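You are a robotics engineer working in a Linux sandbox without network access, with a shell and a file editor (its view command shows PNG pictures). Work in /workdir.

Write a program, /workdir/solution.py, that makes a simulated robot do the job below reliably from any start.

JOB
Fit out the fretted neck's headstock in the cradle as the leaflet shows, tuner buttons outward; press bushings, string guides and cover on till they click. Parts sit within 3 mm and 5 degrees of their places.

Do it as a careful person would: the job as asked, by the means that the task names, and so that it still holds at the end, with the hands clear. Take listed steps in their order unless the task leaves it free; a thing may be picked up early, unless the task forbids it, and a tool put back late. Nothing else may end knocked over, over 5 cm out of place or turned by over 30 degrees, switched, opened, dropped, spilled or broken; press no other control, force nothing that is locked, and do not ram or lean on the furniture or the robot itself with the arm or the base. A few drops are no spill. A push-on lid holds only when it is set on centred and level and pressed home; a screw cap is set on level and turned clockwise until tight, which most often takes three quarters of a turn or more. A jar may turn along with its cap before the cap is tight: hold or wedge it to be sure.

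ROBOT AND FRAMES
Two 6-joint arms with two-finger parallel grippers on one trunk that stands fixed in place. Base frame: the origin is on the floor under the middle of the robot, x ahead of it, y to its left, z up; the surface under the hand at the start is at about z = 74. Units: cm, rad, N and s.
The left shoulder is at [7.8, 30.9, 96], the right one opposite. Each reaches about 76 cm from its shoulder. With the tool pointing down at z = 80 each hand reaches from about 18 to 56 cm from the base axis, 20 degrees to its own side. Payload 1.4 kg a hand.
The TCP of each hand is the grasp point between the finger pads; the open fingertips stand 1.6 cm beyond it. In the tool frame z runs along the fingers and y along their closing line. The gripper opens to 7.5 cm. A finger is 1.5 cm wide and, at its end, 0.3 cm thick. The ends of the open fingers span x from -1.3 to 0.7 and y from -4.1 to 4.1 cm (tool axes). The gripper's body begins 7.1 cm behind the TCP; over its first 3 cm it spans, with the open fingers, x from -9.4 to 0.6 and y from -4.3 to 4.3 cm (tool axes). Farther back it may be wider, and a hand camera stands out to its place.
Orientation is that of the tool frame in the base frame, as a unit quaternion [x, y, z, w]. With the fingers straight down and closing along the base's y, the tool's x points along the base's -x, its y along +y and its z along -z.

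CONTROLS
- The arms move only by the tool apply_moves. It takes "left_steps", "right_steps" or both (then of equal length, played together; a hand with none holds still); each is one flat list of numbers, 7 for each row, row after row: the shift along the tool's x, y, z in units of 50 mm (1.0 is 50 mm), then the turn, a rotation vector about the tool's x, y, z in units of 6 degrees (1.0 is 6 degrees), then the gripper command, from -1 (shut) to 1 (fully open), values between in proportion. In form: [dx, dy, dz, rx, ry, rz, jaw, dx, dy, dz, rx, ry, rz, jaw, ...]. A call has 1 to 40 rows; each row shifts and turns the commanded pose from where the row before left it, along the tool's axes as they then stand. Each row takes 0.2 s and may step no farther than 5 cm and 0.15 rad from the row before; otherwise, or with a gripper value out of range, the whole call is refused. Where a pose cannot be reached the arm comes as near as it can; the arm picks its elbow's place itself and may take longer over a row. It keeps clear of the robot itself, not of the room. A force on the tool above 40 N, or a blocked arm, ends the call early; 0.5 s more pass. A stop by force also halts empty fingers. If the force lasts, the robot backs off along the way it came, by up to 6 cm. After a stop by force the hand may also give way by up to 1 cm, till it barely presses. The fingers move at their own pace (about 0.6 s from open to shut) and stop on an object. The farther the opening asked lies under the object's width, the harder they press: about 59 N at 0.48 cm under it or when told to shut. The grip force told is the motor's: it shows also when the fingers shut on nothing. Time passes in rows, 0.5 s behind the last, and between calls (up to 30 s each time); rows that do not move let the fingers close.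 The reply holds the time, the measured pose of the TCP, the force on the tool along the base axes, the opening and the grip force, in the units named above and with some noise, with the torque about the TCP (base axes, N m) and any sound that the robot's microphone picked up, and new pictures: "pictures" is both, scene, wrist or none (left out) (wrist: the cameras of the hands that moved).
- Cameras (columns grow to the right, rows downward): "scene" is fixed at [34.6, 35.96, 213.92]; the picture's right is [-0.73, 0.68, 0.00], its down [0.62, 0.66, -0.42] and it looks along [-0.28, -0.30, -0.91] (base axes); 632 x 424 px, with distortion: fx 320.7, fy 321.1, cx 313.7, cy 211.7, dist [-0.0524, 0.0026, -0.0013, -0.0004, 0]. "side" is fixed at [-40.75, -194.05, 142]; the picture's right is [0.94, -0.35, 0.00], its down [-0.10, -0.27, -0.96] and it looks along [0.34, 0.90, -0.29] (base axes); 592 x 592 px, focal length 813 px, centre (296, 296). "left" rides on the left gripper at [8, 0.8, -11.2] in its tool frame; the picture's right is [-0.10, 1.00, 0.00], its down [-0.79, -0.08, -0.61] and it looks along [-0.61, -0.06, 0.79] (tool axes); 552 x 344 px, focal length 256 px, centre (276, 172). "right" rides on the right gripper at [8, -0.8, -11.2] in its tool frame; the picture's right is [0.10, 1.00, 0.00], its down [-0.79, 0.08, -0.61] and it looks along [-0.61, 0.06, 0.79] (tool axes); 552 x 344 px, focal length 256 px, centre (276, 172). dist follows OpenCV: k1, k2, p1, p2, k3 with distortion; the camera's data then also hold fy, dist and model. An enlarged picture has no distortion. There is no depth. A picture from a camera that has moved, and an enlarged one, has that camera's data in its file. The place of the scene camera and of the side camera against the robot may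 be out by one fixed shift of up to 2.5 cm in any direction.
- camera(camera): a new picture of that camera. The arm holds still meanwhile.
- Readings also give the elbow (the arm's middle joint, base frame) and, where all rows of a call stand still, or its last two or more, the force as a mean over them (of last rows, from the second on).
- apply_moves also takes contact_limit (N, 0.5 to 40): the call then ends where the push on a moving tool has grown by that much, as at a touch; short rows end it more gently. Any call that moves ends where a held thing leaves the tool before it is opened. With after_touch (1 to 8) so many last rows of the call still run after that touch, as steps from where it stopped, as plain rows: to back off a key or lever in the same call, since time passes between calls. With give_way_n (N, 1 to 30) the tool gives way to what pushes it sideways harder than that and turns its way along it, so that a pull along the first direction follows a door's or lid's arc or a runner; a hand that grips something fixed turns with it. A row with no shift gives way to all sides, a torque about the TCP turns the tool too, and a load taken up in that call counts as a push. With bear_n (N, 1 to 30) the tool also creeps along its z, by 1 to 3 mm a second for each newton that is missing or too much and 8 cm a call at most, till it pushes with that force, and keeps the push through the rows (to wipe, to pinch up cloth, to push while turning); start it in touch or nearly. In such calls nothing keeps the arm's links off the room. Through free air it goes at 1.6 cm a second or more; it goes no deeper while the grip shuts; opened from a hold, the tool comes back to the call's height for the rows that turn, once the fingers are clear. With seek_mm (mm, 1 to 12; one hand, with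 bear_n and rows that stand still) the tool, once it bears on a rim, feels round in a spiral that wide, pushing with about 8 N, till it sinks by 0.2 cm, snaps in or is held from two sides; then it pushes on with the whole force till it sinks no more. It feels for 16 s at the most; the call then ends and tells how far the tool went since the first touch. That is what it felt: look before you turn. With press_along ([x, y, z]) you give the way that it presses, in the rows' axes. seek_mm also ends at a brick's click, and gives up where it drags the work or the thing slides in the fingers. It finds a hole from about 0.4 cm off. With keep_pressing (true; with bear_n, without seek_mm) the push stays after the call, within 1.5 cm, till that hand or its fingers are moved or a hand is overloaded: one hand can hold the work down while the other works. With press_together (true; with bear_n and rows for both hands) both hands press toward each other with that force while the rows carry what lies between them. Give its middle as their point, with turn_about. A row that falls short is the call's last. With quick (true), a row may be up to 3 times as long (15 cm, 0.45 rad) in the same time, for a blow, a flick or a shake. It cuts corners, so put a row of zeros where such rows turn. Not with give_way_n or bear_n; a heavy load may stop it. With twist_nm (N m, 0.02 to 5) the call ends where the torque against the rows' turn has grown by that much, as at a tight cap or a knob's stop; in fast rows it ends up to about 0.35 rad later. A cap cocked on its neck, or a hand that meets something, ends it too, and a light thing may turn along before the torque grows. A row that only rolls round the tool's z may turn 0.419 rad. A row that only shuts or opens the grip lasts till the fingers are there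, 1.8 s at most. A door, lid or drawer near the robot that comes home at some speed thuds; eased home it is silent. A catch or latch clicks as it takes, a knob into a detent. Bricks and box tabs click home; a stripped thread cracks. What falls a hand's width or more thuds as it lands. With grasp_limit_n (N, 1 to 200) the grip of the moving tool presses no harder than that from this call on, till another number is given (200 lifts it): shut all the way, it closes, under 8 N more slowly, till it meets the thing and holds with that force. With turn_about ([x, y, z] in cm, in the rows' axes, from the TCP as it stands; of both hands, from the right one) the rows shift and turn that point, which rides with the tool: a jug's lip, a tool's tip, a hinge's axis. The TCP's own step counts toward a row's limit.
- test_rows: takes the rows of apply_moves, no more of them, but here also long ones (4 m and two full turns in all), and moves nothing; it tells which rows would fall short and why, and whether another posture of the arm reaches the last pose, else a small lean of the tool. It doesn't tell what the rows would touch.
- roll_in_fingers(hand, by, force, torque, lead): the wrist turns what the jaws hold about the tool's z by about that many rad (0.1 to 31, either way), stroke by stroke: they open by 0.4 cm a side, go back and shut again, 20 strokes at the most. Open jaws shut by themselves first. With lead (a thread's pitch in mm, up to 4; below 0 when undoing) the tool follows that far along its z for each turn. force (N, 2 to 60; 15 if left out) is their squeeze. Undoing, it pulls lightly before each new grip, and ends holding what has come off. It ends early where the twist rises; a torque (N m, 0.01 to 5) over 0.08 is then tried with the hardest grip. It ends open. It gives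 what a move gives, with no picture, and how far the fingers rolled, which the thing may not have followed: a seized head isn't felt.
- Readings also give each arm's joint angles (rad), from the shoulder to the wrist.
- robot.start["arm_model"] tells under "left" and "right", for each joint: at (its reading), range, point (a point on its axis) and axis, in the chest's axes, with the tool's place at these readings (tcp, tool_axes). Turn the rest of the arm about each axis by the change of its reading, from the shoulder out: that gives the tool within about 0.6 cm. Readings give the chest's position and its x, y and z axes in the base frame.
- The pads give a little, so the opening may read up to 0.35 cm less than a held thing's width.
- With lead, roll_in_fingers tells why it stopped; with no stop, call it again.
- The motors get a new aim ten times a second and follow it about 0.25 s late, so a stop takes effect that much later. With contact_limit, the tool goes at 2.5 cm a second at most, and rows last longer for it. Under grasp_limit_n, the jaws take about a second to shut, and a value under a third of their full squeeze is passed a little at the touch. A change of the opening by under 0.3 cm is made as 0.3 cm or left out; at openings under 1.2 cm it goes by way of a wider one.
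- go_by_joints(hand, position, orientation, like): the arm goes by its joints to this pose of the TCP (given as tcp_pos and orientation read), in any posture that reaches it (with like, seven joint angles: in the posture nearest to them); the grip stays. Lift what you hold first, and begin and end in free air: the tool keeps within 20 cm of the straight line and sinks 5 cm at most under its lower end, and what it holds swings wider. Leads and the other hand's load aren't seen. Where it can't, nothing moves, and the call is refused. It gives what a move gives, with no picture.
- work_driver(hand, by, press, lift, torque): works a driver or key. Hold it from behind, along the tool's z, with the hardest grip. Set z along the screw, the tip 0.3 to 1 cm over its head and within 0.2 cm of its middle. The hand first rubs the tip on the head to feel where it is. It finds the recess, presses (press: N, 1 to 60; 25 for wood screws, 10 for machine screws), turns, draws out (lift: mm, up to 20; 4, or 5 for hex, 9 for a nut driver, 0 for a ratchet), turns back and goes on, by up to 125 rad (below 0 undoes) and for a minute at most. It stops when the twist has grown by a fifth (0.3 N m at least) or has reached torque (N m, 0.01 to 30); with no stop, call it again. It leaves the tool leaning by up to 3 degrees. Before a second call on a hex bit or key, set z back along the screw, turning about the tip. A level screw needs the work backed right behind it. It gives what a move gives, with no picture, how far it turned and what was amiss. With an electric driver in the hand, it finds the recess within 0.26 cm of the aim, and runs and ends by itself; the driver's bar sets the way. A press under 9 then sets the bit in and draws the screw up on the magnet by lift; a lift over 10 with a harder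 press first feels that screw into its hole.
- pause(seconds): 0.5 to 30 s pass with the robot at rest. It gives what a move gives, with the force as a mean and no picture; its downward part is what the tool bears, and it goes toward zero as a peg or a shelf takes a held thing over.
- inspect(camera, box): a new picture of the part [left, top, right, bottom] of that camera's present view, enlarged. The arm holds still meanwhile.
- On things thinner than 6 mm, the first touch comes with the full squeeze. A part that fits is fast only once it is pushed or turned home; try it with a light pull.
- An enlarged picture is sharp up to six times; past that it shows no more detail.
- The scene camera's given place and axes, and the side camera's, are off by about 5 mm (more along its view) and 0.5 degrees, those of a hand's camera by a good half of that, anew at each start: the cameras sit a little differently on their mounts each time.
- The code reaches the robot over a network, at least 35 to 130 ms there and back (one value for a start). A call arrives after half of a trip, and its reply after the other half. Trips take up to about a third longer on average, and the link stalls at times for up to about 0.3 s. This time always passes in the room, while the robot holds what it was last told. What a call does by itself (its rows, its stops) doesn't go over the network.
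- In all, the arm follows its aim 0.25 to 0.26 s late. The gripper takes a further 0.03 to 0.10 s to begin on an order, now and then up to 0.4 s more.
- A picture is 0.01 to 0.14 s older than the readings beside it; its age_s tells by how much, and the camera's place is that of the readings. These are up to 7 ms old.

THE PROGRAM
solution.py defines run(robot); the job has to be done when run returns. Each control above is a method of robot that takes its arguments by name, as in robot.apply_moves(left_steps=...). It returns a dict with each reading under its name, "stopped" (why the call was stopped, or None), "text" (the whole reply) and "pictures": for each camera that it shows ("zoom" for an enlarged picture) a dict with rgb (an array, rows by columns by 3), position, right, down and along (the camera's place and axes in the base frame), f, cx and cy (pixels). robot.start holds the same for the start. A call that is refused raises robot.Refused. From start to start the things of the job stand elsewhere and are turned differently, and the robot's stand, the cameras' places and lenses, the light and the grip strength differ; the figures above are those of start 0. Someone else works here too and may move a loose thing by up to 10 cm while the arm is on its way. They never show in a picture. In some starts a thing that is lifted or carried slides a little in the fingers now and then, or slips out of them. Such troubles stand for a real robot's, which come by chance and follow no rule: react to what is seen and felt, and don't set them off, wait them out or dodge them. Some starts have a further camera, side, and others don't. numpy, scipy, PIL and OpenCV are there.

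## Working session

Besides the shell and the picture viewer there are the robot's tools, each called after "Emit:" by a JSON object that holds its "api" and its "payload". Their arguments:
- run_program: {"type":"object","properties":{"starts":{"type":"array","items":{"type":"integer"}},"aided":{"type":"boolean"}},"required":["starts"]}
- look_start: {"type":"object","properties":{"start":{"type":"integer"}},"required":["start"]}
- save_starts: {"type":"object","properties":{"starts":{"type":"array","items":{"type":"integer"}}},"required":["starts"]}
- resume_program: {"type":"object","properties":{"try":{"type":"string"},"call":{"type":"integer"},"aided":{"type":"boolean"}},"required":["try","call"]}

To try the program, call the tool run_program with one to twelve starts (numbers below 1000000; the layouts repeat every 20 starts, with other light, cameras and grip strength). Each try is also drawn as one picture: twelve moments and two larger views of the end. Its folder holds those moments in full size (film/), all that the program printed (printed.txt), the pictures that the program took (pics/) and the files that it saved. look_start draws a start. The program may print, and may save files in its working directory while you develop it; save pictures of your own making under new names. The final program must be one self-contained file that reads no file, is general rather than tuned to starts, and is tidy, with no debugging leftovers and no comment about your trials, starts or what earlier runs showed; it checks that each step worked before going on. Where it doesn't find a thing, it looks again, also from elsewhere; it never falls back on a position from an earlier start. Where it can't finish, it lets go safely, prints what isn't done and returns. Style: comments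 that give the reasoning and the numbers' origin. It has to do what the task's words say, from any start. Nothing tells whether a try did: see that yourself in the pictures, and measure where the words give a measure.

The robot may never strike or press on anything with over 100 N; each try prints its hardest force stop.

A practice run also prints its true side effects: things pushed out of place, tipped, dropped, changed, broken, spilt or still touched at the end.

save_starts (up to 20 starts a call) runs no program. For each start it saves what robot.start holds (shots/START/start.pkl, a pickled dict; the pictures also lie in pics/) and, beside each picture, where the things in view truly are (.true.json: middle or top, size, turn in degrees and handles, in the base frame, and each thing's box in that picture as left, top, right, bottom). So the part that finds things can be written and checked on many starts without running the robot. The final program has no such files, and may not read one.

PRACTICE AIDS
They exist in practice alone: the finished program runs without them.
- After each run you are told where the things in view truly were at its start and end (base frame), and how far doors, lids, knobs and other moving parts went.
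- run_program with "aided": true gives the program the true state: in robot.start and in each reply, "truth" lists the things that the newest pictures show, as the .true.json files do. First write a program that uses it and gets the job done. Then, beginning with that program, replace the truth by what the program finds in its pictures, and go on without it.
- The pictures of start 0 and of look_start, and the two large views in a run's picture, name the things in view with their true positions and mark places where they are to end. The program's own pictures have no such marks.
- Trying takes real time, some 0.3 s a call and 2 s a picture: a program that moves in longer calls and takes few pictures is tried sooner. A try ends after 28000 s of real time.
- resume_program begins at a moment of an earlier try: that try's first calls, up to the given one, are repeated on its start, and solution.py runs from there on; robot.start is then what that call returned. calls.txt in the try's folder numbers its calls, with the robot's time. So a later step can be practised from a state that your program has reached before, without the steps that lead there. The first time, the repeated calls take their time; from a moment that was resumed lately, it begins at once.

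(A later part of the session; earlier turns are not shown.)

```bash
cd /workdir && cat src/5_scene.py
```

```text
# ------------------------------------------------------------------- what is known of the bench

class Belief:
    """The joint covariance of everything that is estimated; each member keeps its own mean."""

    def __init__(self):
        self.P, self.members = np.zeros((0, 0)), []

    def add(self, member, covariance):
        slot = slice(len(self.P), len(self.P) + len(covariance))
        self.P = np.pad(self.P, (0, len(covariance)))
        self.P[slot, slot] = covariance
        self.members.append(member)
        return slot

    def remove(self, member):
        start, stop = member.slot.start, member.slot.stop
        self.P = np.delete(np.delete(self.P, member.slot, 0), member.slot, 1)
        self.members.remove(member)
        for other in self.members:
            if other.slot.start >= stop:
                other.slot = slice(other.slot.start + start - stop, other.slot.stop + start - stop)

    def fade(self, slot, keep, sigma):
        self.P[slot] *= keep[:, None]
        self.P[:, slot] *= keep
        self.P[slot, slot] += np.diag((1 - keep ** 2) * sigma ** 2)

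    def fuse(self, state, information, pull):
        """Iterated Kalman update.  state() gives the measurement's offset and its sensitivity."""
        done = np.zeros(len(self.P))
        for _ in range(3):
            offset, A = state()
            gain = self.P @ A.T @ np.linalg.inv(np.eye(6) + information @ A @ self.P @ A.T)
            change = gain @ (information @ (offset + A @ done) + pull) - done
            for member in self.members:
                member.correct(change[member.slot])
            done += change
            if abs(A @ change).max() < 0.02:
                break
        self.P -= gain @ information @ A @ self.P
        self.P = (self.P + self.P.T) / 2


class Kind:
    """A sort of thing: its shape, point of balance and weight, how it can lie, and where fingers can take it.

    tilts: the turns (degrees about x and y) that lay it on a flat top, commonest first.
    turns: its symmetry about z; 0 if it is round.  support: the share of its edges that a picture must show.
    proof: the share that tells it from its empty seat, whose edges run much the same way."""

    def __init__(self, name, shape, balance=(0, 0, 0), tilts=(), holds=(), turns=1, weight=0.0, support=0.35, proof=0.45):
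        self.name, self.shape, self.balance, self.weight = name, shape, np.array(balance, float), weight
        self.holds, self.turns, self.support, self.proof = holds, turns, support, proof
        self.rests = [self.set_down(rot(np.r_[tilt, 0] * DEG)) for tilt in tilts]
        low, high = shape.corners[:, 0].min(), shape.corners[:, 0].max()
        self.spine = np.outer(np.linspace(low + 2, high - 2, int((high - low) / 5)), X) + UP        # none for a small part

    def set_down(self, R):
        """The pose with these axes that stands on z = 0, with the point of balance over the origin."""
        return pose(R, np.r_[-(R @ self.balance)[:2], -(self.shape.corners @ R[2]).min()])


class Hold:
    """Where the pads meet a part: closing along an axis in its frame, or (axis None) any way across its z.

    depth: how far the fingertips reach below the point.  rounded: the axis about which the part is
    round there, so that the pads don't square it up.  rough: it may turn any way as they shut."""

    def __init__(self, point, axis, width, depth, cost=0.0, rounded=(0, 0, 0), rough=False):
        self.point, self.axis, self.width, self.depth, self.cost = np.array(point, float), axis, width, depth, cost
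        self.rounded, self.rough = UP if axis is None else np.array(rounded), rough


TUNER = Kind('machine head', tuner_shape(), (0, 0.45, 0.8), [(0, 0), (0, 90), (0, -90), (90, 0), (-138, 0)], proof=0.4,
             holds=[Hold(2.9 * UP, None, 0.6, 0.7), Hold(0.65 * UP, X, 2.0, 0.35, cost=1.0)])
BUSHING = Kind('bushing', bushing_shape(), (0, 0, 0.82), [(0, 0), (0, 69), (0, 90), (0, 180)], turns=0,
               holds=[Hold(0.9 * UP, None, 1.5, 0.38), Hold(0.6 * UP, UP, 1.2, 0.35, cost=2.0)])
# A guide mirrors what is round it, so that much of its outline never shows.
GUIDE = Kind('string guide', guide_shape(), (0, 0, 1.24), [(0, 90), (0, 69), (0, 180)], turns=0, support=0.22, proof=0.38,
             holds=[Hold(1.3 * UP, None, 1.2, 0.35), Hold(0.86 * UP, UP, 1.7, 0.35, cost=2.0)])
COVER = Kind('cover', cover_shape(), (0, 0, 0.8), [(0, 0), (50, 0), (180, 0), (90, 0)], turns=2, proof=0.55,
             holds=[Hold(0.92 * UP, Y, 1.9, 0.33), Hold(0.92 * UP, X, 3.4, 0.22, cost=0.5, rounded=UP),
                    Hold(0.6 * UP, UP, 1.2, 0.35, cost=1.0)])
NUT = Kind('nut', nut_shape(), (0, 0, 0.57), [(0, 0), (0, 90), (0, 180)], turns=2, proof=0.55,
           holds=[Hold(0.85 * UP, X, 0.6, 0.25), Hold(0.85 * UP, Y, 4.3, 0.25, cost=1.0), Hold(0.57 * UP, UP, 1.15, 0.2, cost=0.5)])
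KIT = {TUNER: 6, BUSHING: 6, GUIDE: 2, COVER: 1, NUT: 1}
CRADLE, BLOCK = Kind('cradle', cradle_shape()), Kind('block', block_shape())
# A hand that leans outward on the neck's round back reaches farther, and keeps its wrist off the sill.
NECK = Kind('neck', neck_shape(), (-26.3, 0, 1.4), weight=4.0,
            holds=[Hold((-26.3, 0, 2), rot(-15 * DEG * X) @ Y, 4.8, 0.95, rounded=X),
                   Hold((-26.3, 0, 2), Y, 4.75, 1.35, cost=4.5, rounded=X)])


def scatter(T, middle, sigmas):
    """Covariance of a thing's twist, from sigmas along and about the axes of the frame that T is given in."""
    A = adjoint(pose(T[:3, :3].T, middle))
    return (A * np.square(sigmas)) @ A.T


def doubt(T, middle, sideways, height, tilt, turn):
    return scatter(T, middle, [sideways, sideways, height, tilt, tilt, turn])


class Thing:
    """A thing on the bench, in a hand or fitted to another thing; T is in its holder's frame, if it has one."""

    def __init__(self, belief, kind, T, covariance):
        self.belief, self.kind, self.shape = belief, kind, kind.shape
        self.slot = belief.add(self, covariance)
        self.hold = None
        self.put(T, covariance)

    def put(self, T, covariance, holder=None):
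        self.T, self.holder = T, holder
        self.belief.P[self.slot] = self.belief.P[:, self.slot] = 0
        self.loosen(covariance)

    def loosen(self, covariance):
        if not self.kind.turns:                       # spin about a round thing's axis means nothing
            covariance = covariance * np.outer(*[np.arange(6) < 5] * 2)
        self.belief.P[self.slot, self.slot] += covariance

    def correct(self, change):
        self.T = self.T @ twist(change)

    @property
    def pose(self):
        return self.holder.pose @ self.T if self.holder else self.T

    @property
    def place(self):
        return apply(self.pose, self.kind.balance)

    def sensitivity(self):
        J = self.holder.sensitivity() if self.holder else np.zeros((6, len(self.belief.P)))
        J[:, self.slot] = adjoint(self.pose)
        return J


class Fingers:
    """A hand's two fingers, as something to be measured in a picture."""

    def __init__(self, arm):
        self.holder, self.sensitivity = arm, arm.sensitivity
        pair = arm.fingers(np.eye(4))
        self.shape = Shape([Solid(apply(T, s.corners)) for shape, T in pair for s in shape.solids],
                           [apply(T, shape.corners[shape.creases]) for shape, T in pair])
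        self.kind = Kind('fingers', self.shape)

    @property
    def pose(self):
        return self.holder.tool


class Scene:
    """The arms, the things found so far, and the means to look at them and to move among them."""

    def __init__(self, robot):
        self.robot, self.belief = robot, Belief()
        self.arms = [Arm(robot, side, self.belief) for side in ('left', 'right')]
        self.cradle = self.block = self.neck = None
        self.berth = None                             # where the neck last lay on the bench
        self.errand = None                            # the arm that last set out to do something, and where to
        self.parts = []

    @property
    def things(self):
        return [t for t in (self.cradle, self.block, self.neck) if t] + self.parts

    def other(self, arm):
        return self.arms[arm is self.arms[0]]

    @property
    def free_arms(self):
        return [arm for arm in self.arms if not arm.held]

    def add(self, kind, T, covariance):
        self.parts.append(Thing(self.belief, kind, T, covariance))
        return self.parts[-1]

    def lose(self, thing):
        """A small part that is not where it was is forgotten; the neck will be sought near its last place."""
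        thing.put(thing.pose, np.zeros((6, 6)))
        if thing is not self.neck:
            self.parts.remove(thing)
            self.belief.remove(thing)

    def forget(self):
        """Drops all that was found and learned, since a false find spoils the rest."""
        for thing in self.things:
            self.belief.remove(thing)
        self.cradle = self.block = self.neck = None
        self.parts = []
        for arm in self.arms:
            arm.forget()

    def floor(self, point):
        """Height of the top that a loose part at this place lies on."""
        height = BENCH_Z
        for thing in filter(None, (self.cradle, self.block, self.neck)):
            x, y, _ = apply(inv(thing.pose), point)
            if thing.kind is BLOCK and abs(x) < BLOCK_HALF_X and abs(y) < BLOCK_HALF_Y:
                height = max(height, BENCH_Z + BLOCK_TOP)
            if thing.kind is CRADLE and -BOARD_LENGTH < x - BOARD_END < 0 and abs(y) < BOARD_HALF:
                height = max(height, BENCH_Z + (PLATE_TOP if PLATE_BACK < x < PLATE_FRONT else BOARD_TOP))
            if thing.kind is NECK and thing.holder not in self.arms and thing.shape.solids[0].distance(np.array([[x, y, 0.5]]))[0] < 0:
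                height = max(height, thing.pose[2, 3] + HEAD_TOP)
        return height

    # --- looking

    def picture(self, arm, point, radius):
        """An enlarged picture that shows at least this radius round the point."""
        size, f, centre = arm.optics
        seen = apply(inv(arm.camera), point)
        half = size / 2 * np.clip(2 * radius * f / max(seen[2], 1) / size[1], 1 / 6, 1)
        middle = np.clip(seen[:2] / max(seen[2], 1) * f + centre, half, size - half)
        if half[0] > 0.48 * size[0]:
            picture = self.robot.camera(camera=arm.side)['pictures'][arm.side]
        else:
            picture = self.robot.inspect(camera=arm.side, box=np.r_[middle - half, middle + half].tolist())['pictures']['zoom']
        arm.read_picture(picture)
        view = View(picture)
        view.arm = arm
        return view

    def screens(self, view, thing=None):
        """What may stand between the camera and a thing."""
        back, found = inv(view.arm.camera), [(TRUNK, np.eye(4), 0.0)]
        for other in self.things:
            if other is not thing:
                found.append((other.shape, other.pose, 0.02 if other in self.parts else -0.04))
        for arm in self.arms:
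            if not (isinstance(thing, Fingers) and thing.holder is arm):
                near = arm is view.arm or arm is getattr(thing, 'holder', None)
                found += [(shape, T, 0.05 if near else 0.15) for shape, T in arm.fingers()]
            found.append((GRIPPER if arm is view.arm else HAND_BODY, arm.tool, 0.0))
        kept = []
        for shape, T, margin in found:
            middle = apply(back @ T, shape.middle)
            beside = abs(view.project(middle) - view.size / 2) - view.size / 2
            if middle[2] < 2 * shape.radius or beside.max() < 2 * shape.radius * view.f / middle[2]:
                kept.append((shape, back @ T, margin))
        return kept

    def relation(self, view, thing):
        """A thing's pose in the camera's frame, and how its twist there depends on the filter's numbers."""
        A = adjoint(inv(thing.pose)) @ (thing.sensitivity() - view.arm.sensitivity(camera=True))
        return inv(view.arm.camera) @ thing.pose, A

    def fit(self, view, thing):
        T, A = self.relation(view, thing)
        return Fit(view, thing.shape, T, A @ self.belief.P @ A.T, self.screens(view, thing))

    def shown(self, view, shape, T, skip=None):
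        """The share of a shape that lies within the picture with nothing before it."""
        points = apply(inv(view.arm.camera) @ T, shape.skin[::3])
        seen = view.inside(view.project(points))
        for other, P, margin in self.screens(view, skip):
            back = inv(P)
            for solid in other.solids:
                seen &= ~solid.hides(apply(back, points), back[:3, 3], min(margin, 0) - 0.1)
        return seen.mean()

    def accept(self, view, thing, fit):
        def state():
            T, A = self.relation(view, thing)
            return untwist(inv(T) @ fit.T), A
        slack = fit.slack
        # A hand's camera sees its load alike each time, so that errors in distance would never average out.
        if thing is view.arm.held and fit.ray @ (fit.covariance - 2 * slack) @ fit.ray < 0:
            slack = slack + 4 * np.outer(fit.ray, fit.ray)
        soften = np.linalg.inv(np.eye(6) + fit.information @ slack)
        self.belief.fuse(state, soften @ fit.information, soften @ fit.pull)

    def support(self, views, thing):
        """The share of a thing's edges that these pictures show, less a little if they show it far from where it should be."""
        fits = [self.fit(view, thing) for view in views]
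        return sum((fit.support - 0.002 * fit.surprise ** 2) * fit.count for fit in fits) / max(sum(fit.count for fit in fits), 30)

    def measure(self, view, thing):
        """Updates the filter from a thing's edges.  None if it is out of view, else whether it was there."""
        fit, held = self.fit(view, thing), thing.holder in self.arms
        if fit.count < (12 if held else 20):
            return None
        if fit.support < thing.kind.support * (0.8 if held else 1) or fit.surprise > 6:       # the fingers shade their load
            return False
        self.accept(view, thing, fit)
        return True

    def anchor(self, view, base):
        """Measures the cradle, or the neck in it.  If it isn't there, the arm has been jolted or the cradle pushed."""
        if self.measure(view, base) is False:
            view.arm.arrive(view.arm.q, jolt=1.0)
            if self.measure(view, base) is False:
                self.cradle.loosen(doubt(self.cradle.T, np.zeros(3), 0.4, 0, 0, 0.7 * DEG))
                if self.fit(view, base).core > 0.5:
                    self.measure(view, base)

    # --- keeping clear

    def apart(self, arm, T):
        """Room to the other arm, beyond the 1.3 cm or so that the robot insists on."""
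        (centres, radii), (others, other_radii) = arm.balls(T), self.other(arm).balls(self.other(arm).tool)
        return (norm(centres[:, None] - others, axis=2) - radii[:, None] - other_radii).min() - 1.3

    def room(self, arm, T, width, skip=(), limit=1.2, planning=False):
        """Least room round the hand at T, negative in a collision.  Plans leave out its load and the other arm."""
        centres, radii = arm.balls(T)
        bodies = arm.fingers(T, width) + [(HAND_BODY, T)]
        spare = 0.0 if planning else 0.7              # the trunk's and the room's own allowances serve on the way
        if not planning:
            limit = min(limit, self.apart(arm, T))
            bodies += [(arm.held.shape, T @ arm.held.T)] if arm.held else []
        shy = apply(arm.as_read(T), SHY_POINTS)
        limit = min(limit, *((norm(shy - np.clip(shy, *core), axis=1) - SHY_GAPS).min() + spare for core in TRUNK_CORES))
        obstacles = [(t.shape, t.pose) for t in self.things if t.holder is not arm and t not in skip]
        if self.cradle:
            local = apply(inv(self.cradle.T), centres[:7])
            limit = min(limit, *((solid.distance(local) - radii[:7] + 0.5 + spare).min() for solid in ROOM.solids))
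            limit = min(gap(shape, P, ROOM, self.cradle.T, limit - spare) + spare for shape, P in bodies)
        for shape, P in bodies:
            limit = min(limit, apply(P, shape.corners)[:, 2].min() - BENCH_Z + 0.15)
            for obstacle in obstacles:
                if limit < -0.5:
                    return limit
                limit = gap(shape, P, *obstacle, limit)
        return limit

    def ways(self, arm, start, goal):
        """Lists of stops between two poses: straight, over the top, round a corner, or drawn in toward the shoulder."""
        def exits(P):
            inward = at(*-6 * unit((P[:3, 3] - arm.foot) * [1, 1, 0]))
            return [[raised(P, up)] + [inward @ raised(P, up)] * drawn for up, drawn in ((3, 1), (8, 0), (7, 1), (3, 0), (0, 1), (0, 0))]
        yield []
        tops = [[raised(P, max(start[2, 3], goal[2, 3]) + over - P[2, 3]) for P in (start, goal)] for over in (0, 1.5, 3.5, 7, 13)]
        yield from tops
        for (a, b), axis in itertools.product(tops[1:3], (X, Y)):
            yield [a, pose(b[:3, :3], b[:3, 3] + axis * (a - b)[:3, 3]), b]
        for between in ([], [self.ready(arm)]):
            for out, back in itertools.product(exits(start), exits(goal)):
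                yield out + between + back[::-1]

    def route(self, arm, goal, leeway):
        """Legs (lists of poses) that bring the hand to the goal with this much room round it, or None."""
        if self.apart(arm, goal) < 1.5:
            return None
        ends, known = [(P[:2, 3], min(0.5, self.room(arm, P, arm.width)) - 0.1) for P in (arm.tool, goal)], {}

        def clear(P):                                 # less will do only right by a tight end
            return self.room(arm, P, arm.width) >= min(leeway, *(room + 0.5 * norm(P[:2, 3] - end) for end, room in ends))

        def leg(a, b):
            key = a.tobytes() + b.tobytes()
            if key not in known:
                poses = arm.straight(a, b)
                known[key] = np.isfinite(arm.strain(poses, margin=0.01)).all() and all(map(clear, poses)) and poses
            return known[key]
        refusals = 0
        for stops in self.ways(arm, arm.tool, goal):
            stops = [arm.tool, *stops, goal]
            pairs = [(a, b) for a, b in zip(stops, stops[1:]) if abs(a - b).max() > 0.01]
            if refusals < 6 and all(leg(a, b) for a, b in pairs):
                legs = [leg(a, b) for a, b in pairs]
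                if not legs or arm.allows([arm.joints_for(P) for P in sum(legs, [])[::-2][::-1]]):
                    return legs
                refusals += 1
        return None

    def ready(self, arm, outward=0.0):
        """A pose high in front of the shoulder, swung away from the other arm by that angle."""
        heading = outward * np.sign(arm.foot[1])
        return pose(tool_axes(heading, 10 * DEG), np.r_[arm.foot[:2], 97] + 27 * np.array([np.cos(heading), np.sin(heading), 0]))

    def park(self, arm):
        """Swings an empty arm out to its own side, away from the work, if it can."""
        goal = self.ready(arm, 40 * DEG)
        if not arm.held and norm(arm.tool[:3, 3] - goal[:3, 3]) > 5:
            self.reach(arm, goal)

    def travel(self, arm, goal, within=0.6):
        self.errand = arm, goal
        if not self.reach(arm, goal):
            self.park(self.other(arm))
            if not (self.reach(arm, goal) or self.reach(arm, goal, 0.7)):
                raise Setback(f'no clear way for the {arm.side} arm')
        if norm(arm.tool[:3, 3] - goal[:3, 3]) > within:
            arm.move(goal, within=within)

    def reach(self, arm, goal, leeway=1.2):
        """Goes to the goal by a clear route.  False if there is none, or if the robot would not go all the way."""
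        legs = self.route(arm, goal, leeway)
        pace = 1.0 if arm.held is None else 0.3 if arm.held is self.neck else 0.7
        with contextlib.suppress(Setback):
            for leg in legs or []:
                arm.follow([arm.joints_for(P) for P in leg], pace)
            return legs is not None
        return False

    def viewpoints(self, arm, point, distances, pitches=range(-25, 56, 10), yaws=range(-80, 81, 16)):
        """Tool poses from which the point shows above the fingers, and what each costs the arm."""
        sight = arm.lens[:3, :3] @ unit(np.array([0, -0.42, 1]))
        heading = bearing(point - arm.foot)
        axes = [tool_axes(heading + y * DEG, p * DEG) for y in yaws for p in pitches]
        poses = np.array([pose(R, point - R @ (arm.lens[:3, 3] + d * sight)) for R in axes for d in distances])
        blind = TRUNK.solids[0].hides((poses @ arm.lens)[:, :3, 3], point, 1.0)
        return poses, arm.strain(poses) + np.where(blind | (poses[:, 2, 3] < BENCH_Z + 7), np.inf, 0)

    def go_best(self, choices, make_way=True):
        """Goes to the cheapest of (arm, poses, costs) that is clear and can be reached; returns that arm."""
        ranked = sorted(((c, i, j) for i, (_, _, costs) in enumerate(choices) for j, c in enumerate(costs) if np.isfinite(c)))
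        for attempt in range(2):
            tried = 0
            for _, i, j in ranked[:150]:
                arm, goal = choices[i][0], choices[i][1][j]
                # The other hand may yet go up or down by 3 cm.
                if tried < 4 and self.apart(arm, goal) > 3 and self.room(arm, goal, arm.width) > 1.1:
                    tried += 1
                    if self.reach(arm, goal):
                        return arm
            for arm, _, _ in choices:
                if attempt == 0 and make_way:
                    self.park(self.other(arm))
        raise Setback('no place to look from')

    def face(self, point, arms, distance=28.0, slope=30 * DEG, heading=None, make_way=True):
        """Brings a camera to about that distance, angle off the vertical and heading from the point.  Returns its arm."""
        choices = []
        for arm in arms:
            poses, costs = self.viewpoints(arm, point, distance * np.array([0.85, 1, 1.2, 1.45]))
            rays = point - (poses @ arm.lens)[:, :3, 3]
            costs = costs + 4 * abs(np.arccos(-rays[:, 2] / norm(rays, axis=1)) - slope)
            costs += 2 * abs(np.log(norm(rays, axis=1) / distance)) + 0.01 * norm(poses[:, :3, 3] - arm.tool[:3, 3], axis=1)
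            if heading is not None:
                costs += 1 - np.cos(bearing(rays.T) - heading)
            choices.append((arm, poses, costs))
        return self.go_best(choices, make_way)

    def look_at(self, point, radius, *how, **options):
        return self.picture(self.face(point, *how, **options), point, radius)

    def in_sight(self, arm, point):
        """Whether a point shows well within a hand's picture, above its fingers."""
        x, y, z = apply(inv(arm.camera), point)
        return 12 < z < 50 and abs(x) < 0.8 * z and -0.55 * z < y < -0.05 * z

    def watching(self, arm, point, radius):
        """A picture of the point, from where the hand is if that will do."""
        if self.in_sight(arm, point):
            return self.picture(arm, point, radius)
        return self.look_at(point, radius, [arm], 32, 40 * DEG, make_way=False)
```

```bash
cd /workdir && cat src/7_survey.py
```

```text
def lying(T, sideways, turn):
    """Covariance of a large thing that lies flat on the bench."""
    return doubt(T, np.zeros(3), sideways, 0.03, 0.05 * DEG, turn)


class Survey:
    """Finds the cradle, the neck and the small parts, and finds them again when they have moved."""

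    # A third to a half of what a true part of each kind explains at the least.
    LEAST_WORTH = {TUNER: 7.0, BUSHING: 2.5, GUIDE: 0.3, COVER: 4.5, NUT: 4.5}

    def __init__(self, scene):
        self.scene, self.rounds = scene, 0
        self.outlooks = collections.deque([(35, 22), (25, 0), (45, 30), (15, 15), (45, 10), (25, 35)])   # degrees inward and up

    # --- large things

    def locate(self, view, kind, middle, reach, yaws, height=BENCH_Z):
        """The fit of a large thing, sought by the edges round its origin in a square of the bench; or None."""
        back, found = inv(view.arm.camera), []
        screens = [screen for screen in self.scene.screens(view) if screen[0] is not kind.shape]
        steps = np.linspace(-reach, reach, 2 + int(reach / 3))
        for place in np.stack(np.meshgrid(steps, steps), -1).reshape(-1, 2) + middle[:2]:
            for yaw in yaws:
                T = back @ at(*place, height, yaw)
                origin = view.project(T[:3, 3])
                if not view.inside(origin):
                    continue
                points, normals = view.edges(kind.shape, T, screens)
                near = norm(points, axis=1) < 12
                if near.sum() > 40:
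                    cells = int(4 * view.f / T[2, 3] / 2)
                    score = view.votes(view.edge_maps(2), normals[near], view.project(apply(T, points[near])), cells, 2)
                    found.append((score.max() / np.sqrt(near.sum()), at(*on_level(view, origin + peak(score, 2), height), yaw)))
        best = (0.55, None)
        for _, P in sorted(found, key=lambda entry: -entry[0])[:5]:
            fit = Fit(view, kind.shape, back @ P, doubt(P, np.zeros(3), 0.6, 0.8, 3 * DEG, 3 * DEG), screens)
            whole = view.inside(view.project(apply(fit.T, ring(5, 1.5, sides=8)))).all()
            if fit.count > 80 and whole and fit.core > 0.5 and fit.support > best[0]:
                best = (fit.support, fit)
        return best[1]

    def enter(self, view, kind, fit, thing=None):
        """Takes a large thing into the filter: flat on the bench, unless it is found again clearly otherwise."""
        T = view.arm.camera @ fit.T
        if thing and (T[2, 3] > BENCH_Z + 0.8 or angle(T[:3, 2], UP) > 3 * DEG):
            thing.put(T, doubt(T, np.zeros(3), 5, 3, 10 * DEG, 10 * DEG))
        else:
            T = at(*on_level(view, view.project(fit.T[:3, 3]), BENCH_Z), bearing(T[:, 0]))
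            thing = thing or Thing(self.scene.belief, kind, T, np.zeros((6, 6)))
            thing.put(T, lying(T, 5, 10 * DEG))
        self.scene.accept(view, thing, fit)
        return thing

    def find_fixtures(self):
        """Looks from high above, close to the shoulders, where nothing stands in the way."""
        scene = self.scene
        scene.forget()
        for arm in scene.arms:
            scene.travel(arm, raised(scene.ready(arm), 3), within=2)
            for opening in (arm.OPEN, 1.2):
                arm.grip(opening)
                scene.measure(scene.picture(arm, arm.tool[:3, 3], 2.5 + opening / 2.5), Fingers(arm))
        for _ in range(len(self.outlooks)):
            inward, pitch = self.outlooks[0]
            self.outlooks.rotate(-1)
            for arm in scene.arms[::-1]:
                heading = -inward * DEG * np.sign(arm.foot[1])
                place = np.r_[arm.foot[:2], 101] + 24 * np.array([np.cos(heading), np.sin(heading), 0])
                scene.travel(arm, pose(tool_axes(heading, pitch * DEG), place), within=2)
                view = scene.picture(arm, apply(arm.camera, 30 * UP), 30)
                for thing in scene.things:
                    scene.measure(view, thing)
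                # Both lie across the bench before the robot, the neck on the near side.
                if not scene.cradle and (fit := self.locate(view, CRADLE, (50, 2), 18, np.array([84, 90, 96]) * DEG)):
                    scene.cradle = self.enter(view, CRADLE, fit)
                if not scene.neck and (fit := self.locate(view, NECK, (36, -7), 20, np.arange(78, 103, 6) * DEG)):
                    scene.neck = self.enter(view, NECK, fit)
            if scene.cradle and scene.neck:
                return
        raise Setback('the cradle and the neck were not both found')

    def seek(self, kind, T, thing=None):
        """Looks from several sides for a large thing that lies within some 10 cm of this pose; or None."""
        scene, yaws = self.scene, bearing(T[:, 0]) + np.arange(-24, 25, 6) * DEG
        for heading, slope in ((None, 25), (-50 * DEG, 35), (50 * DEG, 35)):
            view = scene.look_at(T[:3, 3], 18, scene.free_arms, 38, slope * DEG, heading)
            for other in (scene.cradle, scene.neck):
                if other is not thing and other.holder not in scene.arms:
                    scene.measure(view, other)
            for height in (0, 3, 6) if kind is NECK else [0]:           # on the bench, in the cradle, on the posts
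                if fit := self.locate(view, kind, T[:3, 3], 11, yaws, BENCH_Z + height):
                    return self.enter(view, kind, fit, thing)
        return None

    def follow_up(self, thing):
        """Makes sure that a large loose thing is where it was, or else finds it again."""
        scene = self.scene
        view = scene.look_at(thing.pose[:3, 3], 11, scene.free_arms, 32, 25 * DEG)
        scene.measure(view, scene.cradle)
        fit = scene.fit(view, thing)
        if fit.support > 0.6 and fit.core > 0.5 and fit.surprise < 5:
            scene.accept(view, thing, fit)
        elif self.seek(thing.kind, thing.pose, thing):
            for turn in (-50 * DEG, 50 * DEG):
                view = scene.look_at(thing.pose[:3, 3], 11, scene.free_arms, 32, 45 * DEG, turn)
                for other in (scene.cradle, thing):
                    scene.measure(view, other)

    def calibrate(self):
        """Each arm looks at the large things in several postures, which shows its errors."""
        scene, proofs = self.scene, 0
        for arm in scene.arms[::-1]:
            scene.park(scene.other(arm))
            for thing, slope, turn in ((scene.cradle, 35, 0), (scene.neck, 10, 0), (scene.neck, 50, 50),
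                                       (scene.cradle, 50, -50), (scene.cradle, 45, 50)):
                point = thing.T[:3, 3] + UP
                with contextlib.suppress(Setback):
                    view = scene.look_at(point, 9, [arm], 30, slope * DEG, bearing(point - arm.foot) + turn * DEG)
                    for other in scene.things:
                        scene.measure(view, other)
                    proofs += thing is scene.cradle and scene.fit(view, thing).core > 0.5
            if not proofs:
                raise Setback('the cradle is not where it seemed')
        scene.block = self.seek(BLOCK, scene.cradle.T @ at(BLOCK_X, BLOCK_Y, 0), scene.block)

    # --- small parts

    def take_in(self, view, point):
        """The part that a close picture shows at this point, entered in the filter; or None."""
        scene = self.scene
        for thing in scene.things:
            if norm(thing.place - point) < thing.shape.radius + 6:
                scene.measure(view, thing)
        found = Evidence(scene, view).identify(point)
        if not found:
            return None
        worth, kind, T, fit, level = found
        if worth < self.LEAST_WORTH[kind] or fit.support < 1.45 * kind.support or scene.shown(view, kind.shape, T) < 0.55:
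            return None
        part = scene.add(kind, T, doubt(T, kind.balance, 2, *((0.04, 1.5 * DEG) if level else (0.3, 12 * DEG)), 30 * DEG))
        scene.accept(view, part, fit)
        return part

    def confirm(self, arm, part, closely=False):
        """Measures a part between the fingers that are about to take it, and makes sure that it is still there."""
        scene, point = self.scene, part.place
        if part is scene.neck:                        # its sides look the same all along: the other hand checks the headstock
            views = [scene.watching(scene.other(arm), apply(part.pose, UP), 9), scene.picture(arm, point, 8)]
        else:
            views = [scene.picture(arm, point, 4.5 if closely else max(2.6, part.shape.radius + 0.5))]
        if closely:
            part.loosen(doubt(part.T, part.kind.balance, 0.15, 0.02, 0.3 * DEG, 2 * DEG / part.shape.radius))
        for view in views:
            for thing in [Fingers(view.arm)] + scene.things:
                if thing is not part and norm(apply(thing.pose, thing.shape.middle) - point) < thing.shape.radius + 6:
                    scene.measure(view, thing)
            there = scene.measure(view, part)
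            if closely and part is not scene.neck:
                evidence = Evidence(scene, view, part)
                other = evidence.identify(point)
                if other and norm((apply(other[2], other[1].balance) - point)[:2]) < 1.2:          # a rival for the same spot
                    there = there and other[0] < 1.15 * evidence.trial(part.kind, part.pose)[0] + 1
            if not there:
                scene.lose(part)
                raise Setback(f'the {part.kind.name} is not where it was', point)

    def sound(self, seat, part, views):
        """Tries a part at each height in its seat, and where it was last seen.  Takes the best fit and returns its support."""
        scene, left = self.scene, inv(seat.base.pose) @ part.pose
        rests = [raised(seat.T, height) for height in np.linspace(0, seat.travel, 2 + int(seat.travel / 0.3))]
        tries = [(T, 0.06, 1.5 * DEG, 0) for T in rests] + [(left, 0.1, 2 * DEG, 0), (left, 0.25, 10 * DEG, 0.06)]
        best = (-np.inf,)
        for T, sideways, tilt, handicap in tries[:1] if seat.clicked else tries:
            covariance = doubt(T, np.zeros(3), sideways, 0.12, *np.array([tilt, max(tilt, 3 * DEG)]) * min(1, 10 / part.shape.radius))
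            part.put(T, covariance, seat.base)
            support = scene.support(views, part)
            if support - handicap > best[0]:
                best = (support - handicap, T, covariance)
        part.put(*best[1:], seat.base)
        if best[0] > part.kind.support:
            for view in views:
                scene.measure(view, part)
        return best[0]

    def scan(self, point, radius, slope=20 * DEG, heading=None, afresh=False):
        """Looks closely at all that a picture leaves unexplained.  Loose parts that it does not bear out are forgotten first."""
        scene = self.scene
        view = scene.look_at(point, radius, scene.free_arms, 34, slope, heading)
        for thing in scene.things:
            loose = thing in scene.parts and thing.holder is None
            if (scene.measure(view, thing) is False or afresh) and loose and scene.shown(view, thing.shape, thing.pose, thing) > 0.7:
                scene.lose(thing)
        tried = []
        while len(tried) < 14:
            spots = [p for p in Evidence(scene, view).spots() if sum(norm(p - q) < 1.2 for q in tried) < 2]
            if not spots:
                return
            tried.append(spots[0])
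            if not self.take_in(scene.picture(view.arm, spots[0], 4.5), spots[0]):
                tried.append(spots[0])

    def tiles(self):
        """Middles of patches that cover the open part of the bench, in a winding order."""
        xs, ys = np.linspace(BENCH_X[1] - 7, -15, 5), np.linspace(BENCH_Y[0] + 6, BENCH_Y[1] - 5, 3)
        grid = [(x, y, 0) for i, x in enumerate(xs) for y in ys[::(-1) ** i] if x > -8 or y > 0]
        return apply(self.scene.cradle.T, grid)

    def search(self, done, afresh=False):
        """Scans patch after patch until done() holds; each round looks from another side.

        Afresh, it also questions the parts that it knows: one of them may be the missing one, mistaken."""
        heading, slope = [(None, 22), (70 * DEG, 35), (-70 * DEG, 35), (None, 5)][self.rounds % 4]
        for point in self.tiles():
            if done():
                return True
            with contextlib.suppress(Setback):
                self.scan(point, 8, slope * DEG, heading, afresh)
        self.rounds += 1
        return done()
```

```bash
cd /workdir && cat src/8_plan.py
```

```text
# --------------------------------------------------------------------------------- planning

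class Seat:
    """Where a part belongs: T in the frame of its base.

    travel: how far above this the part first engages.  entry: how deep it must be in to be let go.
    marks: the points of the part that have to be lined up, and within: how closely."""

    def __init__(self, kind, base, T, travel, entry, marks=((0, 0),), within=0.035, clicks=False):
        self.kind, self.base, self.T, self.travel, self.entry = kind, base, T, travel, entry
        self.marks, self.within, self.clicks = level(marks, 0), within, clicks
        self.part, self.clicked, self.presses, self.done = None, False, 0, False

    @property
    def pose(self):
        return self.base.pose @ self.T

    def miss(self, part):
        """How far the part is off: sideways, in height, in tilt and in turn."""
        T = inv(self.pose) @ part.pose
        turn = abs(np.angle(np.exp(1j * self.kind.turns * bearing(T[:, 0])))) / max(self.kind.turns, 1)
        return norm(T[:2, 3]), T[2, 3], angle(T[:3, 2], UP), turn

    def holds(self, part):
        """The job allows 3 mm and 5 degrees; a part that is truly home is well within that."""
        sideways, height, tilt, turn = self.miss(part)
        ends = apply(inv(self.pose) @ part.pose, self.marks)[:, 2]
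        return sideways < 0.22 and abs(height) < 0.17 and max(tilt, turn) < 4.5 * DEG and ends.max() < 0.17 + 0.01 * norm(self.marks)


def alike(kind, T):
    """The poses that look the same as T.  A round part that lies keeps its y axis level."""
    count = kind.turns or (24 if abs(T[2, 2]) > 0.99 else 2)
    return [T @ at(0, 0, 0, 2 * np.pi * i / count) for i in range(count)]


def twins(kind, poses):
    """These poses and, if the part looks the same so, the same ones turned by half a turn."""
    return poses if kind.turns == 1 else np.concatenate([poses, poses @ at(0, 0, 0, np.pi)])


def closings(P, hold):
    """Headings of the tool at which the pads close level on this hold of a part at P."""
    if hold.axis is None and abs(P[2, 2]) > 0.9:
        return np.arange(24) * 15 * DEG
    axis = unit(np.cross(UP, P[:3, 2]) if hold.axis is None else P[:3, :3] @ hold.axis)
    return bearing(axis) + np.array([-90, 90] if abs(axis[2]) < 0.45 else []) * DEG


def tip_corner(R):
    """The lowest point of the fingertips, between the fingers, in the tool's frame."""
    return np.array([np.interp(R[2, 0], (-0.08, 0.08), (TIP_FRONT, TIP_BACK)), 0, TIP_Z])


def grasp(kind, P, hold, yaw, pitch):
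    """The tool's pose for this hold.  Leaning fingers take the part near their lowest corner."""
    R, point = tool_axes(yaw, pitch), apply(P, hold.point)
    if kind is NECK:                                  # the pads meet it as the hold says, however it is tilted
        axis = P[:3, :3] @ hold.axis
        R = swing(axis * [1, 1, 0], axis) @ R
    depth = min(hold.depth, point[2] - apply(P, kind.shape.corners)[:, 2].min() - 0.08)
    corner = tip_corner(R)
    x = (TIP_FRONT + TIP_BACK) / 2 + 0.3 * np.clip(pitch / (35 * DEG), -1, 1)
    return pose(R, point - R @ [x, 0, TIP_Z + (depth - R[2, 0] * (x - corner[0])) / R[2, 2]])


def canonical(kind, hold, G):
    """The tool's pose in a part's frame; a round part is spun so that the closing line is along y."""
    return G if kind.turns or hold.rough else at(0, 0, 0, np.pi / 2 - bearing(G[:, 1 if hold.axis is None else 0])) @ G


# falls: the part is let go in a pose that it may not keep.
Way = collections.namedtuple('Way', 'cost part arm hold yaw pitch opening goal falls', defaults=[False])


class Planner:
    """Chooses the arm, the grasp and the goal for a part, by way of the bench if it must be taken anew."""

    REGRASP = 4.0                                     # on the scale of Arm.strain, where 1 is a slightly awkward pose

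    def __init__(self, scene):
        self.scene, self.rooms, self.failures = scene, {}, []

    def shun(self):
        """Notes that the last errand came to nothing, so that the next try is made otherwise."""
        self.failures += filter(None, [self.scene.errand])

    def awkwardness(self, arm, poses, strict=True):
        """Upright fingers are best: past 35 degrees the camera comes close to the bench and sees little."""
        lean = np.arccos(np.clip(-poses[..., 2, 2], -1, 1))
        cost = arm.strain(poses, 0.1 if strict else 0.03) + 1.8 * lean ** 2 + 25 * np.maximum(lean - 36 * DEG, 0)
        for T in (T for other, T in self.failures if other is arm):           # within some 3 cm and 20 degrees
            turn = np.sum((poses[..., :3, :3] - T[:3, :3]) ** 2, (-1, -2)) / 2
            cost += 3 * np.exp(-np.sum((poses[..., :2, 3] - T[:2, 3]) ** 2, -1) / 9 - turn / 0.12)
        return np.where(lean < (56 if strict else 62) * DEG, cost + 8 * abs(poses[..., 2, 1]), np.inf)

    def ending(self, arm, kind, poses):
        """The cost of tool poses at which a part is let go.  A guide's knob hides its pin from a camera within 33 degrees of its axis."""
        slope = np.arccos(poses[..., 2, :3] @ unit(arm.lens[:3, 3] - TIP_Z * UP))
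        return self.awkwardness(arm, poses) + (kind is GUIDE) * 6 * np.maximum(33 * DEG - slope, 0)

    def crowding(self, arm, T, width, part, P=None):
        """A cost for little room round the fingers, or for the trunk in the camera's way.  The part counts only if it lies at P."""
        key = (arm.side, round(width, 2), P is None, T.round(2).tobytes())
        if key not in self.rooms:
            room = self.scene.room(arm, T, width, skip=[part], limit=0.45, planning=True)
            for shape, F in arm.fingers(T, width) if P is not None else []:
                room = gap(shape, F, part.shape, P, room)
            blind = TRUNK.solids[0].hides(apply(raised(T, 4), [arm.lens[:3, 3]]), T[:3, 3], 0.5)[0]
            self.rooms[key] = 8 * (0.45 - room) + 6 * blind if room > 0.02 else np.inf
        return self.rooms[key]

    def grasps(self, kind, P, holds=None):
        """All (hold, yaw, pitch) for a part at P, the tool's poses, and these in the part's frame."""
        choices = [(hold, yaw, pitch * DEG) for hold in holds or kind.holds for yaw in closings(P, hold) for pitch in range(-40, 46, 5)]
        tools = np.array([grasp(kind, P, *choice) for choice in choices]).reshape(-1, 4, 4)
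        relative = np.array([canonical(kind, choice[0], inv(P) @ T) for choice, T in zip(choices, tools)]).reshape(-1, 4, 4)
        return choices, tools, relative

    def cheapest(self, part, P, goals, extra=0.0, holds=None):
        """The best clear way from P to one of the goal poses (where the part is let go; each may cost extra), or None."""
        choices, tools, relative = self.grasps(part.kind, P, holds)
        if not choices:
            return None
        ends, holding = np.array(goals) @ relative[:, None], np.array([choice[0].cost for choice in choices])
        costs = np.array([(self.awkwardness(arm, tools) + holding)[:, None] + self.ending(arm, part.kind, ends) + extra
                          for arm in self.scene.arms])
        best, found = Way(np.inf, *[None] * 7), 0
        for a, i, j in zip(*np.unravel_index(np.argsort(costs, axis=None), costs.shape)):
            if costs[a, i, j] >= best.cost or found > 30:
                break
            arm, hold = self.scene.arms[a], choices[i][0]
            cost, opening = min((self.crowding(arm, tools[i], hold.width + play, part, P), hold.width + play) for play in (1.0, 0.5))
            # Shut, the fingers must not have caught anything else, such as a peg that the part lies against.
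            if cost < np.inf and self.crowding(arm, tools[i], hold.width - 0.3, part) < np.inf:
                cost += costs[a, i, j] + self.crowding(arm, ends[i, j], hold.width + 0.6, part) / 2
                found += cost < np.inf
                if cost < best.cost:
                    best = Way(cost, part, arm, *choices[i], opening, j)
        return best if best.cost < np.inf else None

    def free_places(self, part):
        """A few points on the open bench that both arms reach, far from everything else."""
        scene = self.scene
        grid = np.mgrid[BENCH_X[0]:BENCH_X[1] - 5:1.5, BOARD_HALF + 4:BENCH_Y[1] - 5:1.5].reshape(2, -1).T
        points = apply(scene.cradle.T, level(grid, 0))
        points = points[np.max([norm(points[:, :2] - arm.foot[:2], axis=1) for arm in scene.arms], 0) < 62]
        room = np.full(len(points), 7.0)
        for thing in scene.things:
            if thing is not part:
                local = apply(inv(thing.pose), points + UP)
                room = np.min([room] + [solid.distance(local) for solid in thing.shape.solids], 0)
        score = room - 0.08 * np.max([norm(points[:, :2] - arm.foot[:2], axis=1) for arm in scene.arms], 0)
        score[room < part.shape.radius + 1] = -np.inf
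        places = []
        while len(places) < 4 and score.max() > -np.inf:
            places.append(points[score.argmax()])
            score[norm(points - places[-1], axis=1) < 7] = -np.inf
        return places

    def spots(self, part, step):
        """Frames on the free places, turned all round in steps of so many degrees."""
        spots = np.array([at(*place, yaw * DEG) for place in self.free_places(part) for yaw in range(0, 360, step)])
        if not len(spots):
            raise Setback('no room on the bench')
        return spots

    def stopovers(self, part):
        """Poses on the open bench (rests x spots) that the part can be laid down in."""
        if part is self.scene.neck:
            return self.scene.berth[None, None]
        return self.spots(part, 20) @ np.array(part.kind.rests)[:, None]

    def seat_goals(self, seats):
        """(seat, pose in its base's frame) for all that a part may take, and the poses at which it can be let go."""
        goals = [(seat, T) for seat in seats for T in alike(seat.kind, seat.T)]
        return goals, [raised(seat.base.pose @ T, seat.travel - seat.entry) for seat, T in goals]

    def plan(self, parts, seats):
        """The next move as a Way whose goal is (seat, pose), or (None, pose) for a stop on the bench."""
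        self.rooms = {}
        kind, (goals, poses) = parts[0].kind, self.seat_goals(seats)
        ways = [way._replace(goal=goals[way.goal]) for part in parts if (way := self.cheapest(part, part.pose, poses))]
        if kind.rests and not any(way.cost < self.REGRASP + 4 for way in ways):
            ways += [way for part in parts for way in self.detours(part, poses)]
            for remedy in (self.righting, self.moving, self.clearing):
                ways = ways or list(filter(None, map(remedy, parts)))
        if not ways:
            raise Setback(f'no grasp for a {kind.name}')
        return min(ways, key=lambda way: way.cost)

    def detours(self, part, finals):
        """Good ways to poses on the bench from which the part can then go to its seat, with the cost of both moves."""
        kind = part.kind
        for rank, stops in enumerate(self.stopovers(part)):
            choices, tools, relative = self.grasps(kind, stops[0])
            tools, ends = (stops @ inv(stops[0]))[:, None] @ tools, np.array(finals) @ relative[:, None]
            goals, onward = twins(kind, stops), np.full(len(stops), np.inf)
            for arm in self.scene.arms:
                lasts = [hold.cost + costs.min() + self.crowding(arm, poses[costs.argmin()], hold.width + 0.6, part) / 2
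                         if costs.min() < np.inf else np.inf for (hold, *_), poses, costs in zip(choices, ends, self.ending(arm, kind, ends))]
                onward = np.minimum(onward, (self.awkwardness(arm, tools) + lasts).min(1))
            for _ in range(4):                        # that estimate leaves out the room for the fingers at the stop
                way = self.cheapest(part, part.pose, goals, np.resize(onward, len(goals)))
                if way is None:
                    break
                i = way.goal % len(stops)
                further = self.cheapest(part, stops[i], finals)
                if further:
                    yield way._replace(cost=way.cost - onward[i] + self.REGRASP + further.cost + 0.2 * rank, goal=(None, goals[way.goal]))
                    if further.cost < onward[i] + 4:
                        break
                onward[i] = np.inf

    def righting(self, part):
        """A way to turn an overturned part as far toward upright as a hand can, some 80 degrees, and let it fall the rest."""
        kind, up = part.kind, part.pose[2, :3]
        tilt = angle(up, UP)
        if tilt < (45 if kind.turns else 120) * DEG:  # a round part can be fitted from where it lies on its side
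            return None
        axes = [Y] if not kind.turns else [X, Y] if tilt > 170 * DEG else [unit(np.cross(up, UP))]
        tips = np.array([kind.set_down(rot(axis * max(tilt - turn * DEG, 0))) for axis in axes for turn in range(65, 86, 5)])
        goals = twins(kind, (self.spots(part, 40)[:, None] @ tips).reshape(-1, 4, 4))
        way = self.cheapest(part, part.pose, goals, 40 * np.arccos(goals[:, 2, 2]) + 6 * (goals[:, 2] @ [*kind.balance, 1] - BENCH_Z))
        return way and way._replace(goal=(None, goals[way.goal]), falls=True)

    def moving(self, part):
        """A way to lay a part on the open bench, where the hand has more freedom."""
        goals = twins(part.kind, self.stopovers(part).reshape(-1, 4, 4))
        way = self.cheapest(part, part.pose, goals, np.arccos(goals[:, 2, 2]))
        return way and way._replace(goal=(None, goals[way.goal]))

    def clearing(self, part):
        """A way to take a part that lies against something however the fingers fit, and lay it in the open as it is."""
        P, corners, holds = part.pose, apply(part.pose, part.shape.corners), []
        for yaw in np.arange(0, 180, 12) * DEG:
            axis, across = rot(yaw * UP)[:, :2].T
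            extent = (corners - part.place) @ axis
            for shift in (-0.35, 0, 0.35):
                point = part.place + (extent.min() + extent.max()) / 2 * axis + shift * across
                holds.append(Hold(apply(inv(P), point), axis @ P[:3, :3], np.ptp(extent), 0.4, 2 * abs(shift), rough=True))
        goals = [at(*place, turn * DEG) @ part.kind.set_down(P[:3, :3]) for place in self.free_places(part) for turn in (-45, 0, 45)]
        way = self.cheapest(part, P, goals, holds=holds) if goals else None
        return way and way._replace(goal=(None, goals[way.goal]), falls=True)

    def placing(self, arm, poses):
        """Which of these poses the part in the hand is best let go at.  It never sits quite as planned, so the limits are wider."""
        tools = np.array(poses) @ inv(arm.held.T)
        costs = self.awkwardness(arm, tools, strict=False)
        for i in np.argsort(costs)[:40]:
            room = self.scene.room(arm, tools[i], arm.width + 0.6, limit=0.45, planning=True)
            costs[i] += 4 * (0.45 - room) - 100 if room > -0.12 else np.inf
        if costs.min() > 0:
            raise Setback(f'the {arm.held.kind.name} cannot be set down as it is held')
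        return costs.argmin()

    def pressing(self, part, point, opening, favourite):
        """An arm and the tool's axes for bearing down with the fingertips on this point."""
        self.rooms = {}
        axes = [tool_axes(yaw * DEG, pitch * DEG) for yaw in range(-120, 121, 10) for pitch in range(5, 46, 5)]
        tools = np.array([pose(R, point - R @ tip_corner(R)) for R in axes])
        best = (np.inf,)
        for arm in self.scene.arms:
            costs = self.awkwardness(arm, tools)
            costs += 0.5 * np.array([norm(unrot(R.T @ arm.tool[:3, :3])) for R in axes]) if arm is favourite else 2.5
            for i in np.argsort(costs)[:25]:
                if costs[i] < best[0]:
                    best = min(best, (costs[i] + self.crowding(arm, raised(tools[i], 0.2), opening, part), arm.side, i))
        if best[0] == np.inf:
            raise Setback(f'no way to press on the {part.kind.name}')
        return self.scene.arms[best[1] == 'right'], axes[best[2]]
```

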